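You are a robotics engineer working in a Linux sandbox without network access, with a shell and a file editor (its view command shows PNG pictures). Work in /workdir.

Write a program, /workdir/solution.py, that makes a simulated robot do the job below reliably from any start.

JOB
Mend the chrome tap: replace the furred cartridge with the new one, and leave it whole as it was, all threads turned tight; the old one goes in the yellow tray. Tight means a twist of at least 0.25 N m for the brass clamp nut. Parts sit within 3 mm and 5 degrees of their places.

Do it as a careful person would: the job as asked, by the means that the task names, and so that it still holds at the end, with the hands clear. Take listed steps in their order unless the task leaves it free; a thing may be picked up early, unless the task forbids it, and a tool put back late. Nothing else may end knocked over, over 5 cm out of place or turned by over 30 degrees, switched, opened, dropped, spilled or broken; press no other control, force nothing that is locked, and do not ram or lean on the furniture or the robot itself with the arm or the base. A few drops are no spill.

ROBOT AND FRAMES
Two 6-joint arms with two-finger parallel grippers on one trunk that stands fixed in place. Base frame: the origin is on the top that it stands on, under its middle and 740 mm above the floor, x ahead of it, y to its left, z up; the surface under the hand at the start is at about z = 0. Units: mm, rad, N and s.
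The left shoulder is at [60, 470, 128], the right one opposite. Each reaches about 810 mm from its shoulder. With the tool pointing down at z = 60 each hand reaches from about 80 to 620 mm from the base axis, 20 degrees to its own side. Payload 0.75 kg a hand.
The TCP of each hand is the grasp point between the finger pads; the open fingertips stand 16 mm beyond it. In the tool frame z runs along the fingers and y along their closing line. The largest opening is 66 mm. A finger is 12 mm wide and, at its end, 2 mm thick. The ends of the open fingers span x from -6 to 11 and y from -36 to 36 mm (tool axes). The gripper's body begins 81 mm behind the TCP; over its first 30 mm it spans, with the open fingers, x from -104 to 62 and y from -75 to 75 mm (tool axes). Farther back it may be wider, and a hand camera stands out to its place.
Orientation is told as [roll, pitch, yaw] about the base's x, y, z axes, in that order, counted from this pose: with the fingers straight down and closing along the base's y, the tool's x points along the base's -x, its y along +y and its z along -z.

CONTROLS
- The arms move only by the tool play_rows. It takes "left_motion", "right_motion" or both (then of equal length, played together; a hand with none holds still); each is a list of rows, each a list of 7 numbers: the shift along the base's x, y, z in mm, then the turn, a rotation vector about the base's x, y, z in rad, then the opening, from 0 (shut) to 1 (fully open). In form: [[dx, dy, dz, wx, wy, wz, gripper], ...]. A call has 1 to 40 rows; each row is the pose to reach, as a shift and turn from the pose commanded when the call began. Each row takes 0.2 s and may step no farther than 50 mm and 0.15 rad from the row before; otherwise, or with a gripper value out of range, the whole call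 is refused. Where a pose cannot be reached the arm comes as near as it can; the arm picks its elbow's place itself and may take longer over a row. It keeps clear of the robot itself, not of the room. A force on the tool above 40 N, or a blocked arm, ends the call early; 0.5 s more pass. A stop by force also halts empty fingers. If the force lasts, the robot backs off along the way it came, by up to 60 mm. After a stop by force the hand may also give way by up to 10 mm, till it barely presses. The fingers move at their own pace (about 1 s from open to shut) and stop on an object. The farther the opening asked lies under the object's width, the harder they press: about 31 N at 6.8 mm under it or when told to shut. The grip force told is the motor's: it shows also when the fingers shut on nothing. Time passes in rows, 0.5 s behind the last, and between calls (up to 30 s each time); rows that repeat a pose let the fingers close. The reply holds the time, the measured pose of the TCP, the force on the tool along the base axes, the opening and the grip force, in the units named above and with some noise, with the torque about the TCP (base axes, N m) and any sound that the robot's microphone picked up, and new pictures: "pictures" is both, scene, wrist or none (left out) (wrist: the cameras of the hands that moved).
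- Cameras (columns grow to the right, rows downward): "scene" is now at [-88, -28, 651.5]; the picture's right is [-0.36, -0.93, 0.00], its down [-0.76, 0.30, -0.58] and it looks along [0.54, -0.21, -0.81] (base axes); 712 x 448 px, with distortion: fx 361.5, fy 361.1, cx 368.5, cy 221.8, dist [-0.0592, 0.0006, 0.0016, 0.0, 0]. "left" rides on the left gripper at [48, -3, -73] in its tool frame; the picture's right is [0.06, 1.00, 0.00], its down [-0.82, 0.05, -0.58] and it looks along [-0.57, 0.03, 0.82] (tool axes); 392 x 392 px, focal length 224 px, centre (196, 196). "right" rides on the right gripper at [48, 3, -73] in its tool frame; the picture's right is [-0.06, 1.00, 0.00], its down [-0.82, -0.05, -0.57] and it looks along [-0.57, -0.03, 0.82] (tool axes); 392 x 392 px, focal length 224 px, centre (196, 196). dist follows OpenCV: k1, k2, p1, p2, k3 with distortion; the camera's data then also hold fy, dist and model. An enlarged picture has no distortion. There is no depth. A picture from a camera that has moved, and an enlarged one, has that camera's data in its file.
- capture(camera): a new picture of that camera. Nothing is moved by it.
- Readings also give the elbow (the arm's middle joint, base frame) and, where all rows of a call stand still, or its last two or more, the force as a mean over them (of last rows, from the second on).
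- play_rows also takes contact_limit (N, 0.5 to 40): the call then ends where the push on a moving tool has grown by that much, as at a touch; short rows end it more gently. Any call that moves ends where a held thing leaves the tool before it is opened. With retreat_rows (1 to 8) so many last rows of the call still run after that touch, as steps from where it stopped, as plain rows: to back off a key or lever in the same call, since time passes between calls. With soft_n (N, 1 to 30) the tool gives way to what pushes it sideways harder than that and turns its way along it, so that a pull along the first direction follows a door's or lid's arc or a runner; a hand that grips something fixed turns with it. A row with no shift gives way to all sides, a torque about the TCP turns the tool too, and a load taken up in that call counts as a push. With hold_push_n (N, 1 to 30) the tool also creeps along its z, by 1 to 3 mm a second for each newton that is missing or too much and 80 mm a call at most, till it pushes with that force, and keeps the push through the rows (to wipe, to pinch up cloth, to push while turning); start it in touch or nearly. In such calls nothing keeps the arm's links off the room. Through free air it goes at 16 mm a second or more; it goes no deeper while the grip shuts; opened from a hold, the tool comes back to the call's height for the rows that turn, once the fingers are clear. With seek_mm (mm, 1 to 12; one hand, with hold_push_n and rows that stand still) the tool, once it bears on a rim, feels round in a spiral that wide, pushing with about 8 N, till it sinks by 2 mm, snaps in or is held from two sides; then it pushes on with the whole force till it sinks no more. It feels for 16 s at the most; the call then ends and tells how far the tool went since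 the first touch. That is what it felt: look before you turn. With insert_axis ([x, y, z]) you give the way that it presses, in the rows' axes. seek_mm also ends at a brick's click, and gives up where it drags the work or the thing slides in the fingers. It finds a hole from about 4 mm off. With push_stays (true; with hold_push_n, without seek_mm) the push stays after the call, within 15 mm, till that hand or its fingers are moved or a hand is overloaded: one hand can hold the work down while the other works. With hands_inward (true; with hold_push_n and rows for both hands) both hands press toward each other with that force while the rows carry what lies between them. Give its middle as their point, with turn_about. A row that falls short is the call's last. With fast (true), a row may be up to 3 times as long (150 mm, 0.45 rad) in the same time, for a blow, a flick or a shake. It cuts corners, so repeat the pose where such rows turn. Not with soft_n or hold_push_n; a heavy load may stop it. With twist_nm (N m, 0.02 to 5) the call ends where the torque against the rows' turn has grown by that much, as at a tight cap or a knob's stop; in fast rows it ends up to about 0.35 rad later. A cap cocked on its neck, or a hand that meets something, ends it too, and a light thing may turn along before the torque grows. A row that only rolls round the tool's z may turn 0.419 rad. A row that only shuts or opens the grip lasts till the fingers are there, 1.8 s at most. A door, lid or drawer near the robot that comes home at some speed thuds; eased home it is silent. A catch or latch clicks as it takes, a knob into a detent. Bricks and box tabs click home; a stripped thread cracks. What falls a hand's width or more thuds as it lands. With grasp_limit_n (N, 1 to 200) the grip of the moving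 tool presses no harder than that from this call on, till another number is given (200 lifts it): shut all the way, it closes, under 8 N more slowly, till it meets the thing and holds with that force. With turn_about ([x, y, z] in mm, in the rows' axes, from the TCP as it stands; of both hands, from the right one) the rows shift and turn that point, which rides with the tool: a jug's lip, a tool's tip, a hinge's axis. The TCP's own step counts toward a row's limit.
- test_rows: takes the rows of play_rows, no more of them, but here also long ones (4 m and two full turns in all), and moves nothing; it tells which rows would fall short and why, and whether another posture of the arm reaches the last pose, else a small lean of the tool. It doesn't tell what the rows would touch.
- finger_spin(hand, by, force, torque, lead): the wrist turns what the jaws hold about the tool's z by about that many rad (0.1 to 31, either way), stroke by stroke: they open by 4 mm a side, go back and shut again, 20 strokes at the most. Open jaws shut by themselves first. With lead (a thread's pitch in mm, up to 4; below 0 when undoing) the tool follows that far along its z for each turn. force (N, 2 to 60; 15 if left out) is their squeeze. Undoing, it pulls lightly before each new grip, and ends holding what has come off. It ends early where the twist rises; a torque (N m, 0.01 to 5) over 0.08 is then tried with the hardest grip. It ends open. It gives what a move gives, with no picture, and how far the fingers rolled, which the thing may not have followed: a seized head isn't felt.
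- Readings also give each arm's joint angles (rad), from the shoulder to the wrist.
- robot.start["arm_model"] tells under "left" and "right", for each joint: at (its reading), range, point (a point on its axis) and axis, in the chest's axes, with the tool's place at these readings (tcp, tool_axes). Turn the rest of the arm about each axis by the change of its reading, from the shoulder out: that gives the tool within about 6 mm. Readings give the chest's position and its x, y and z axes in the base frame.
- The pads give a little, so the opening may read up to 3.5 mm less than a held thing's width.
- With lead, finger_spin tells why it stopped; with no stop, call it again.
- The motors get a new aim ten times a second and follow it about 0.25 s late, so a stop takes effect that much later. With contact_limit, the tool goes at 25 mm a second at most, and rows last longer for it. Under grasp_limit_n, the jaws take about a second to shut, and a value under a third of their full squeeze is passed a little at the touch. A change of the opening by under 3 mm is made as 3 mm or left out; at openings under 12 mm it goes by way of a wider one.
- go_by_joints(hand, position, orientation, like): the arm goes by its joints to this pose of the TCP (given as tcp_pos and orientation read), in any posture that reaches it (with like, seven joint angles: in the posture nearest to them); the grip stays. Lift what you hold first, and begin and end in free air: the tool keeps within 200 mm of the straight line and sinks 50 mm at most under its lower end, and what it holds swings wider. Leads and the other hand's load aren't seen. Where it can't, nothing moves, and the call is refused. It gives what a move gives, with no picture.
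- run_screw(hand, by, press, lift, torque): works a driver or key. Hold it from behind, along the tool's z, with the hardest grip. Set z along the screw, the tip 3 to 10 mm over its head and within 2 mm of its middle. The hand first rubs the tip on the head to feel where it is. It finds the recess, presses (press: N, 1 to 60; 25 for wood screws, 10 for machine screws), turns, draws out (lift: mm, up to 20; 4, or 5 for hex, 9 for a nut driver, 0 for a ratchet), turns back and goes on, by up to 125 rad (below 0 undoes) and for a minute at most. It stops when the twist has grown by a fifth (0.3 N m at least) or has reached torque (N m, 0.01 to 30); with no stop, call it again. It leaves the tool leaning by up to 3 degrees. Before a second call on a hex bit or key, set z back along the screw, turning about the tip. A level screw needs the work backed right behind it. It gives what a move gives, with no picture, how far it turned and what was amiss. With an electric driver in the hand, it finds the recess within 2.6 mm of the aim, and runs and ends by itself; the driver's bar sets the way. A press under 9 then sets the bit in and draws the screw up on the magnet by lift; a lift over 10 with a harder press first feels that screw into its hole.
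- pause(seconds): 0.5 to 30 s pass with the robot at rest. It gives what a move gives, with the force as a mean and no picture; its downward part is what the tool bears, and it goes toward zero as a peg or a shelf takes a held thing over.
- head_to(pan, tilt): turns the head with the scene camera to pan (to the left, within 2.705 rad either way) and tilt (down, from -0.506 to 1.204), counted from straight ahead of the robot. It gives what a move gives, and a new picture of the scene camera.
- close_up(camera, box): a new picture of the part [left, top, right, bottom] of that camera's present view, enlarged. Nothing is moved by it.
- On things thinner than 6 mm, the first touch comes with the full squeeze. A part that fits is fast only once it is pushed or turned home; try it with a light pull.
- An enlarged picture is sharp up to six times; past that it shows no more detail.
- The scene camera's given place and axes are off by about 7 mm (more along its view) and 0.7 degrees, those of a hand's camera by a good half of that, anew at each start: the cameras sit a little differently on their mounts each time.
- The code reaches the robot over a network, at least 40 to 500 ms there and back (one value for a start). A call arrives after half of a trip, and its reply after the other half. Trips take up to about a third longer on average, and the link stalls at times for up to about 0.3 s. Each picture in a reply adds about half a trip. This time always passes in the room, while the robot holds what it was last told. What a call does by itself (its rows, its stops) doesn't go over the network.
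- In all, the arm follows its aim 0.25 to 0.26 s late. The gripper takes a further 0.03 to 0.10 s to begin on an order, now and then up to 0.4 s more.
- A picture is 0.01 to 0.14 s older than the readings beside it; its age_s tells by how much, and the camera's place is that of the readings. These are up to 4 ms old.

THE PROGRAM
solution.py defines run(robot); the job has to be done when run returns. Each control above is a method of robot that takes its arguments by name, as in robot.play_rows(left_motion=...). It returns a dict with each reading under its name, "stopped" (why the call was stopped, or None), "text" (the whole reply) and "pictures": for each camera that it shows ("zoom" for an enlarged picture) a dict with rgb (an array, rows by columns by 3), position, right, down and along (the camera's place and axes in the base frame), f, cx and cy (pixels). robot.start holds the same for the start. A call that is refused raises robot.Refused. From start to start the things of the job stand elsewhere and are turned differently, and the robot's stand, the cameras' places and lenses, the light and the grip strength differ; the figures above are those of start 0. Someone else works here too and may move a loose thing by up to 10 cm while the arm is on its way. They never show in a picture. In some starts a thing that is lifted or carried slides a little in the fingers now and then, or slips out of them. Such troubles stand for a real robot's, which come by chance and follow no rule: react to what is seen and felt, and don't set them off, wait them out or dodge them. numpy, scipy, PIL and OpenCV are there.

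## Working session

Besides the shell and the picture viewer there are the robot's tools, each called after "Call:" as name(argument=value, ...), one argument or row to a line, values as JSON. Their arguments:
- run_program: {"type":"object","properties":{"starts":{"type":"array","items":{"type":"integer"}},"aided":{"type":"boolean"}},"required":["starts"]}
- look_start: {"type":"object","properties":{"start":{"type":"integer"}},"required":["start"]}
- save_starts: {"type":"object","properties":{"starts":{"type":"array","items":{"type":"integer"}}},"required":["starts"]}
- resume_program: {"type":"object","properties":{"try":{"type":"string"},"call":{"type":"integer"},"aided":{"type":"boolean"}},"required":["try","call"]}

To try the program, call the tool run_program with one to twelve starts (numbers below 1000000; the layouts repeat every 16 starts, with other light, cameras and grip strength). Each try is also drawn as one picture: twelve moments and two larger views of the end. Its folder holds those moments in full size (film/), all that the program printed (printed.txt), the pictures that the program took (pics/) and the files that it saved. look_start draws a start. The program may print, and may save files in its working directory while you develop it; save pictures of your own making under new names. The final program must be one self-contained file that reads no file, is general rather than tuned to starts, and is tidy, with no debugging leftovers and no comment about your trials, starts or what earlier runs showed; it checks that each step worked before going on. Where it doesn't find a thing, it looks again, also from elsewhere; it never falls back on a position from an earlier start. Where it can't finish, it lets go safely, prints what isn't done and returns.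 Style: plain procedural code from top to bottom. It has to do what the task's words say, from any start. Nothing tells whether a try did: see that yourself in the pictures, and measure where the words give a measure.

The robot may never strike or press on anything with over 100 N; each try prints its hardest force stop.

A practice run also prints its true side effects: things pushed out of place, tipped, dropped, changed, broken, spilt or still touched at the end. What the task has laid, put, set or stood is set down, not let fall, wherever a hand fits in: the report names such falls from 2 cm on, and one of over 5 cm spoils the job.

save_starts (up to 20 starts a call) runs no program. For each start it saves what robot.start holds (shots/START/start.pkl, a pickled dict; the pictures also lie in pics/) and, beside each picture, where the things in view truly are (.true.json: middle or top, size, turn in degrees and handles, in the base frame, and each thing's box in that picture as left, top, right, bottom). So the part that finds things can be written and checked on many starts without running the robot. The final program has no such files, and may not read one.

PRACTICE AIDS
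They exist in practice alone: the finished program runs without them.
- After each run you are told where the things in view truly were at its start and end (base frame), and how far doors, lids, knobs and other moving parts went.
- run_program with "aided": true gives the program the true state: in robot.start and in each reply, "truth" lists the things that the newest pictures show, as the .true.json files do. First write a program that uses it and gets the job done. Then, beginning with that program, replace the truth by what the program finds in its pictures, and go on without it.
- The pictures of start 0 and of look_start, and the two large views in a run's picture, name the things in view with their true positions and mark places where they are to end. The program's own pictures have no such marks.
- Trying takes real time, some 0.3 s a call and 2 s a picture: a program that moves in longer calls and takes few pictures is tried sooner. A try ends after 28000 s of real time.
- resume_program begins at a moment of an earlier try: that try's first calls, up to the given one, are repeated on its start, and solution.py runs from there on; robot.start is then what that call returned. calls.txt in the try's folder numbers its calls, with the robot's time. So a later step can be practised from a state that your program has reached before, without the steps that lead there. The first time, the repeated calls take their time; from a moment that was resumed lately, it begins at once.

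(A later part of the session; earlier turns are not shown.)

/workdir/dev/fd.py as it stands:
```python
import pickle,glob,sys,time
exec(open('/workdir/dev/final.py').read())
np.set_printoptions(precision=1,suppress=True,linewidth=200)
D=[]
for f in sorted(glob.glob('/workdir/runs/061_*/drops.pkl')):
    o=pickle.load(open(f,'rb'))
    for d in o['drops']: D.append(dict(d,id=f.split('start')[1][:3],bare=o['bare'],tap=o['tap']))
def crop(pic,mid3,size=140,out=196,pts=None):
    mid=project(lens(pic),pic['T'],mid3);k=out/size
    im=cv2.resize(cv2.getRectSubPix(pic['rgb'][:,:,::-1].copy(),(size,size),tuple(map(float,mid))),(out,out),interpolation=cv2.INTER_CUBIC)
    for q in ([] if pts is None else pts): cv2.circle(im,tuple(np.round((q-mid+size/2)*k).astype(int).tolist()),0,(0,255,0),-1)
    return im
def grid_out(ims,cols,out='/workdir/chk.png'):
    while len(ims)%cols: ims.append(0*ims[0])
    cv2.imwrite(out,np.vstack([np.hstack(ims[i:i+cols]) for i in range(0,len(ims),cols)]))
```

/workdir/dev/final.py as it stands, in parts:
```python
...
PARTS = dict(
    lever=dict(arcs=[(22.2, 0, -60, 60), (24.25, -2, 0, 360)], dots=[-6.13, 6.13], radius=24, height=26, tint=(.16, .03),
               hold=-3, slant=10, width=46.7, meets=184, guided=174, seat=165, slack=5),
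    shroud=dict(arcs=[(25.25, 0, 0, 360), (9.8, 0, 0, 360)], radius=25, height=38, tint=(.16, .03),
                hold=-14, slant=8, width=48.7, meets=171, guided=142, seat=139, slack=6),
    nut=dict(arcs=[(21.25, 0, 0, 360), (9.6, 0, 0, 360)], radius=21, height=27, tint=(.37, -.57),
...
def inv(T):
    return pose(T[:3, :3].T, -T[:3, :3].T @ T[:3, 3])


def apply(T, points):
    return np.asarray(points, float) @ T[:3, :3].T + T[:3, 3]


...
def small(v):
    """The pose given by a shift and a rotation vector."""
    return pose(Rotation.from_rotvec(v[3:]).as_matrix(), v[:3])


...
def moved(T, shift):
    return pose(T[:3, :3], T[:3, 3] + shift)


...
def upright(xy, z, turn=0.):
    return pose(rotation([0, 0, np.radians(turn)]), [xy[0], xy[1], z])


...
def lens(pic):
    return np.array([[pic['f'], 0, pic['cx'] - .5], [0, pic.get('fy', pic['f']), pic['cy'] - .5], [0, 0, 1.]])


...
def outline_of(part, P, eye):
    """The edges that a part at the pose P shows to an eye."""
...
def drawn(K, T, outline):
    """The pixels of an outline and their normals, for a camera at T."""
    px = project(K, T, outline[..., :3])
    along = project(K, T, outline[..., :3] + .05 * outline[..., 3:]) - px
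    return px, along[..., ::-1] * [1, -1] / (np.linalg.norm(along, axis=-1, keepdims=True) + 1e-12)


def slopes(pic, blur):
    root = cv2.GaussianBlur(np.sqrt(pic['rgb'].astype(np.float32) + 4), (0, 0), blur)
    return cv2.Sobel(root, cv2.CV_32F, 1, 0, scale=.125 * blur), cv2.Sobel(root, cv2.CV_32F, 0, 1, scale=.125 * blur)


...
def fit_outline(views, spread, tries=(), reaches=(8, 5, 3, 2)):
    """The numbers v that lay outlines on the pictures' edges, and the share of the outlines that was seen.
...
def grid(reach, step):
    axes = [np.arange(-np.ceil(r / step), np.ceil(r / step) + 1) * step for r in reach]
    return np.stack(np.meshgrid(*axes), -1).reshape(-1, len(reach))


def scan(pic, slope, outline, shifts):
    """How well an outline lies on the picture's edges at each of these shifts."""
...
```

View /workdir/chk.png

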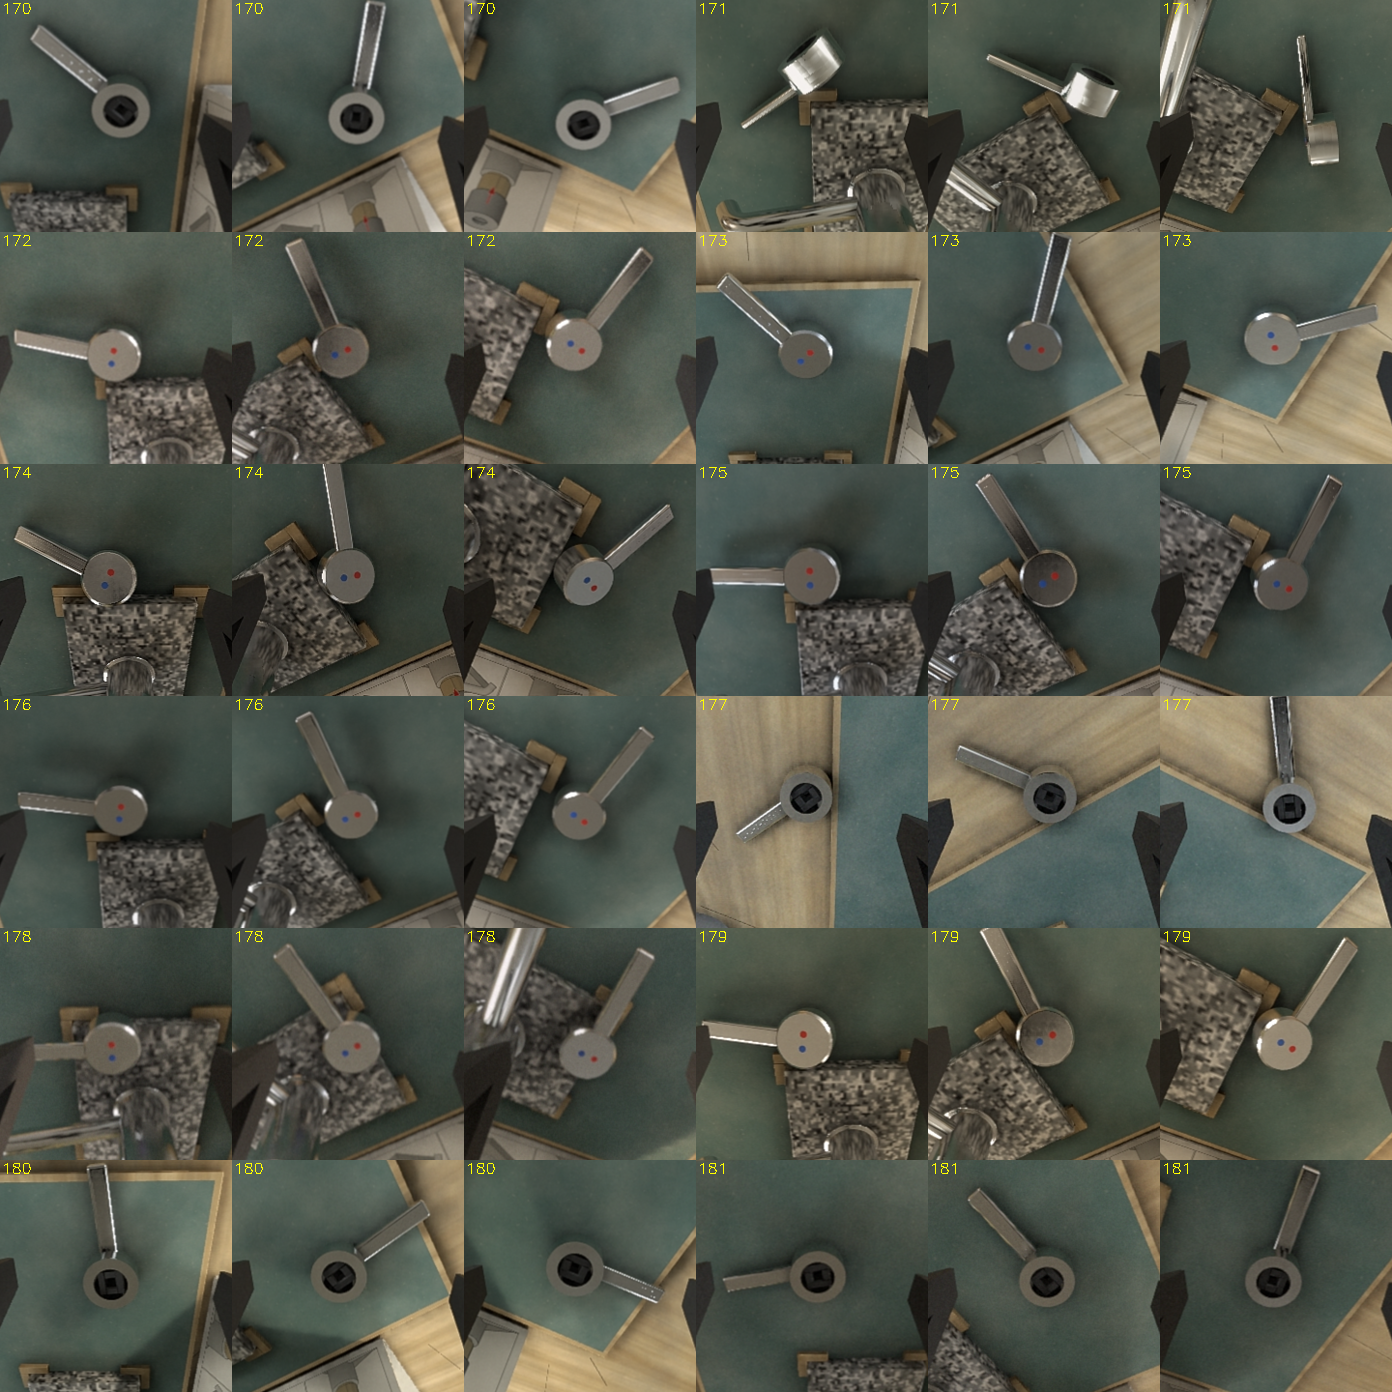

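```bash
cd /workdir/dev; cat > ff.py <<'E'
PARTS['lever'].update(bore=14.5,handle=[((-27,8.5,-4),(-88,8.5,-4))])
PARTS['shroud'].update(bore=23.5);PARTS['nut'].update(bore=17.5);PARTS['ring'].update(bore=9.6)
def aspect(part, P, eye, whole):
    """Those edges of a part, lying anyhow, that an eye can see; dots and handle only if the whole part is asked for."""
    x, y, z = apply(inv(P), eye)
    r, h, aside = part['radius'], part['height'], np.hypot(x, y)
    top, under, flank = z > .2 * aside, z < -h - .2 * aside, aside > 2 * r
    arcs = part['arcs'] * int(top) + [(r, -h, 0, 360), (part['bore'], -h, 0, 360)] * int(under)
    arcs += [(r, level, -70, 70) for level, shown in ((0, top), (-h, under)) if flank and not shown]
    return dict(arcs=arcs, flanks=[(r, -h, 0)] * int(flank), dots=part.get('dots', []) * int(whole and top), pairs=part.get('handle', []) * whole)

def refine_fallen(pics, part, P, whole):
    def view(pic):
        eye = pic['T'][:3, 3]
        shape = aspect(part, P, eye, whole)
        return pic, lambda v: drawn(lens(pic), pic['T'], outline_of(shape, P @ small(v), eye))
    tries = [(0, 0, 0, 0, 0, a) for a in np.arange(-3.14, 3.14, .04)] * whole
    v, seen = fit_outline([view(pic) for pic in pics], [5, 5, 5, .2, .2, 3 if whole else 1e-5], tries, (6, 4, 3, 2))
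    return P @ small(v), seen

def fit_fallen(pics, name, xy):
    part, shifts = PARTS[name], grid((28, 28, 10), 4) * [1, 1, 2]
    coarse, found = [slopes(pic, 2.5) for pic in pics], []
    for lean in np.radians(range(0, 181, 18)):
        for turn in np.linspace(0, 360, 1 + int(19 * np.sin(lean)), endpoint=False):
            P = upright(xy, 34, turn) @ small([0, 0, 0, 0, lean, 0]) @ upright((0, 0), part['height'] / 2)
            outlines = [outline_of(aspect(part, P, pic['T'][:3, 3], False), P, pic['T'][:3, 3])[::3] for pic in pics]
            scores = sum(scan(*view, shifts) for view in zip(pics, coarse, outlines))
            found.append((scores.max(), moved(P, shifts[np.argmax(scores)])))
    found.sort(key=lambda f: -f[0])
    fits=[refine_fallen(pics, part, P, False) for _, P in found[:8]]
    P, seen = max(fits, key=lambda fit: fit[1])
    return (*refine_fallen(pics, part, P, 'handle' in part),found,fits)
E
cat > t65.py <<'E'
exec(open('fd.py').read());exec(open('ff.py').read())
from multiprocessing import Pool
def one(d):
    t0=time.time();r=fit_fallen(d['pics'],d['name'],d['xy']);return (*r,time.time()-t0)
def judge(d,P):
    t=d['truth'];c=apply(P,[-33*(d['name']=='lever'),0,-PARTS[d['name']]['height']/2])
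    return c-(np.array(t['centre'])-[*d['tap'],0]),np.degrees(np.arccos(np.clip(P[2,2],-1,1)))
if __name__=='__main__':
    with Pool(2) as p: R=p.map(one,D,1)
    pickle.dump(R,open('/tmp/R.pkl','wb'));ims=[]
    for d,(P,seen,found,fits,t) in zip(D,R):
        e,tilt=judge(d,P);bad=np.linalg.norm(e)>5 or abs(tilt-d['truth']['tilt'])>7
        print(d['id'],d['name'],e,'tilt %d/%d seen %.2f'%(tilt,d['truth']['tilt'],seen),'coarse %.2f'%(found[0][0]/3),np.array([f[1] for f in fits]).round(2).tolist(),'%ds'%t,'BAD'*bad)
        if bad:
            for p in d['pics']:
                eye=p['T'][:3,3];ims.append(crop(p,[*d['xy'],30],150,232,drawn(lens(p),p['T'],outline_of(aspect(PARTS[d['name']],P,eye,True),P,eye))[0]))
    if ims: grid_out(ims,6)
E
OMP_NUM_THREADS=1 OPENBLAS_NUM_THREADS=1 timeout 570 python3 t65.py
```

```text
Traceback (most recent call last):
  File "/workdir/dev/t65.py", line 13, in <module>
    print(d['id'],d['name'],e,'tilt %d/%d seen %.2f'%(tilt,d['truth']['tilt'],seen),'coarse %.2f'%(found[0][0]/3),np.array([f[1] for f in fits]).round(2).tolist(),'%ds'%t,'BAD'*bad)
                                                                                                                                                                           ~~~~~^~~~
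TypeError: can't multiply sequence by non-int of type 'numpy.bool'
```

```bash
cd /workdir/dev; sed -i "s/'BAD'\*bad/'BAD'*int(bad)/; s/    with Pool(2) as p: R=p.map(one,D,1)/    if sys.argv[1:]==['old']: R=pickle.load(open('\/tmp\/R.pkl','rb'))\n    else:\n        with Pool(2) as p: R=p.map(one,D,1)/" t65.py; python3 t65.py old
```

```text
170 lever [2.2 1.2 2. ] tilt 178/180 seen 0.92 coarse 0.95 [0.73, 0.87, 0.87, 0.72, 0.85, 0.54, 0.9, 0.74] 15s 
170 shroud [ 2.  -1.8 -0.9] tilt 85/90 seen 0.73 coarse 0.74 [0.73, 0.66, 0.66, 0.63, 0.63, 0.65, 0.72, 0.6] 11s 
171 lever [ 22.7 -14.6 -25.8] tilt 64/90 seen 0.55 coarse 0.68 [0.61, 0.57, 0.66, 0.57, 0.61, 0.61, 0.64, 0.61] 9s BAD
171 shroud [1.9 0.5 1.7] tilt 179/180 seen 0.93 coarse 0.88 [0.81, 0.82, 0.8, 0.94, 0.8, 0.81, 0.63, 0.63] 11s 
171 nut [ 0.6 -0.3  0.3] tilt 31/32 seen 0.94 coarse 0.91 [0.93, 0.9, 0.92, 0.85, 0.56, 0.54, 0.8, 0.76] 11s 
172 lever [ 1.   0.1 -0.2] tilt 10/10 seen 0.84 coarse 0.87 [0.71, 0.68, 0.72, 0.78, 0.72, 0.78, 0.66, 0.79] 11s 
172 shroud [ 0.5 -0.   1.2] tilt 179/180 seen 0.76 coarse 0.79 [0.75, 0.64, 0.8, 0.64, 0.69, 0.73, 0.61, 0.72] 11s 
172 nut [ 1.8  0.1 -0.4] tilt 179/180 seen 0.90 coarse 0.97 [0.9, 0.91, 0.9, 0.9, 0.91, 0.82, 0.7, 0.9] 15s 
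173 lever [1.2 2.2 1. ] tilt 3/0 seen 0.83 coarse 0.79 [0.69, 0.67, 0.69, 0.66, 0.67, 0.74, 0.63, 0.76] 10s 
173 shroud [ 0.7  0.3 -0.2] tilt 0/0 seen 0.83 coarse 0.80 [0.65, 0.71, 0.84, 0.78, 0.56, 0.64, 0.78, 0.83] 11s 
174 lever [ 1.5 -0.  -0.2] tilt 26/25 seen 0.89 coarse 0.85 [0.74, 0.69, 0.81, 0.8, 0.74, 0.78, 0.65, 0.68] 10s 
174 shroud [-0.1 -1.1 -0.2] tilt 0/0 seen 0.89 coarse 0.86 [0.89, 0.72, 0.72, 0.62, 0.88, 0.87, 0.61, 0.57] 10s 
174 nut [-0.1 -1.7 -0.3] tilt 0/0 seen 1.00 coarse 1.00 [1.0, 0.99, 1.0, 1.0, 1.0, 1.0, 1.0, 0.6] 8s 
175 lever [ 1.1  0.  -0.4] tilt 13/13 seen 0.86 coarse 0.88 [0.75, 0.67, 0.7, 0.72, 0.85, 0.82, 0.79, 0.74] 23s 
175 shroud [ 0.2 -1.3 -0.2] tilt 1/0 seen 0.82 coarse 0.71 [0.75, 0.82, 0.61, 0.69, 0.74, 0.76, 0.78, 0.78] 10s 
175 nut [ 2.  -0.  -0.1] tilt 89/90 seen 0.90 coarse 0.84 [0.87, 0.9, 0.63, 0.67, 0.7, 0.63, 0.56, 0.67] 10s 
176 lever [-0.   0.1  0.5] tilt 2/0 seen 0.81 coarse 0.84 [0.68, 0.69, 0.64, 0.62, 0.66, 0.72, 0.73, 0.64] 11s 
176 shroud [2.  0.  0.8] tilt 141/142 seen 0.84 coarse 0.81 [0.85, 0.75, 0.68, 0.73, 0.68, 0.76, 0.72, 0.7] 12s 
176 nut [ 2.  -1.2 -3.8] tilt 177/180 seen 0.84 coarse 0.91 [0.83, 0.81, 0.79, 0.71, 0.67, 0.6, 0.6, 0.72] 20s 
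177 lever [ 1.5  2.1 -2.3] tilt 177/180 seen 0.90 coarse 0.87 [0.89, 0.91, 0.65, 0.85, 0.69, 0.59, 0.92, 0.91] 10s 
177 shroud [ 1.5 -0.9 -0.4] tilt 2/0 seen 0.74 coarse 0.70 [0.75, 0.7, 0.75, 0.62, 0.61, 0.64, 0.63, 0.53] 14s 
178 lever [ 1.2  0.8 -0.2] tilt 1/0 seen 0.82 coarse 0.81 [0.62, 0.62, 0.59, 0.55, 0.77, 0.77, 0.61, 0.7] 10s 
178 shroud [-1.3  4.  -2.9] tilt 165/90 seen 0.68 coarse 0.76 [0.63, 0.67, 0.66, 0.64, 0.64, 0.68, 0.56, 0.62] 11s BAD
178 nut [ 3.  -0.4 -0.2] tilt 90/90 seen 0.89 coarse 0.87 [0.9, 0.71, 0.67, 0.69, 0.86, 0.71, 0.71, 0.64] 16s 
179 lever [ 0.8 -0.4 -0.1] tilt 14/14 seen 0.88 coarse 0.87 [0.75, 0.84, 0.79, 0.83, 0.75, 0.67, 0.76, 0.8] 10s 
179 shroud [3.  0.7 2. ] tilt 172/180 seen 0.79 coarse 0.90 [0.81, 0.83, 0.79, 0.79, 0.69, 0.76, 0.8, 0.76] 10s BAD
179 nut [2.3 3.1 0.1] tilt 93/90 seen 0.74 coarse 0.85 [0.83, 0.94, 0.74, 0.75, 0.65, 0.92, 0.62, 0.62] 8s 
180 lever [ 2.8 -0.4  0.3] tilt 179/180 seen 0.89 coarse 0.88 [0.87, 0.67, 0.87, 0.87, 0.88, 0.89, 0.84, 0.75] 9s 
180 shroud [-0.5  0.3 -0.5] tilt 3/0 seen 0.76 coarse 0.72 [0.74, 0.78, 0.66, 0.51, 0.69, 0.61, 0.78, 0.62] 13s 
181 lever [-0.3 -0.5  0.3] tilt 178/180 seen 0.88 coarse 0.96 [0.86, 0.72, 0.91, 0.73, 0.81, 0.74, 0.87, 0.7] 14s 
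181 shroud [-0.1  0.2  0.8] tilt 179/180 seen 0.87 coarse 0.88 [0.75, 0.9, 0.83, 0.75, 0.82, 0.79, 0.6, 0.72] 11s 
181 nut [-0.6 -1.6 -2. ] tilt 178/180 seen 0.97 coarse 0.98 [0.96, 0.97, 0.97, 0.97, 0.96, 0.97, 0.97, 0.77] 11s 
```

```bash
cd /workdir; ls; ls dev | head -150; wc -l dev/final.py solution.py
```

```text
__pycache__
chk.png
chk_a.png
chk_b.png
chk_c.png
chk_s.png
dev
mont.py
pics
runs
shots
solution.py
start0
an.py
build.sh
devlog.py
drop.py
e11.py
e12.py
e13.py
e14.py
e15.py
e16.py
e17.py
e18.py
e19.py
e20.py
e21.py
e22.py
e23.py
e24.py
e30.py
fd.py
ff.py
final.py
lab.py
lg.py
lib0.py
lint.py
m1.py
old
plot.py
sheet.py
sum.sh
t30.py
t31.py
t32.py
t33.py
t34.py
t35.py
t36.py
t37.py
t38.py
t39.py
t40.py
t41.py
t42.py
t43.py
t44.py
t45.py
t46.py
t47.py
t50.py
t51.py
t52.py
t53.py
t60.py
t61.py
t62.py
t63.py
t64.py
t65.py
tr.py
  1488 dev/final.py
  1618 solution.py
  3106 total
```

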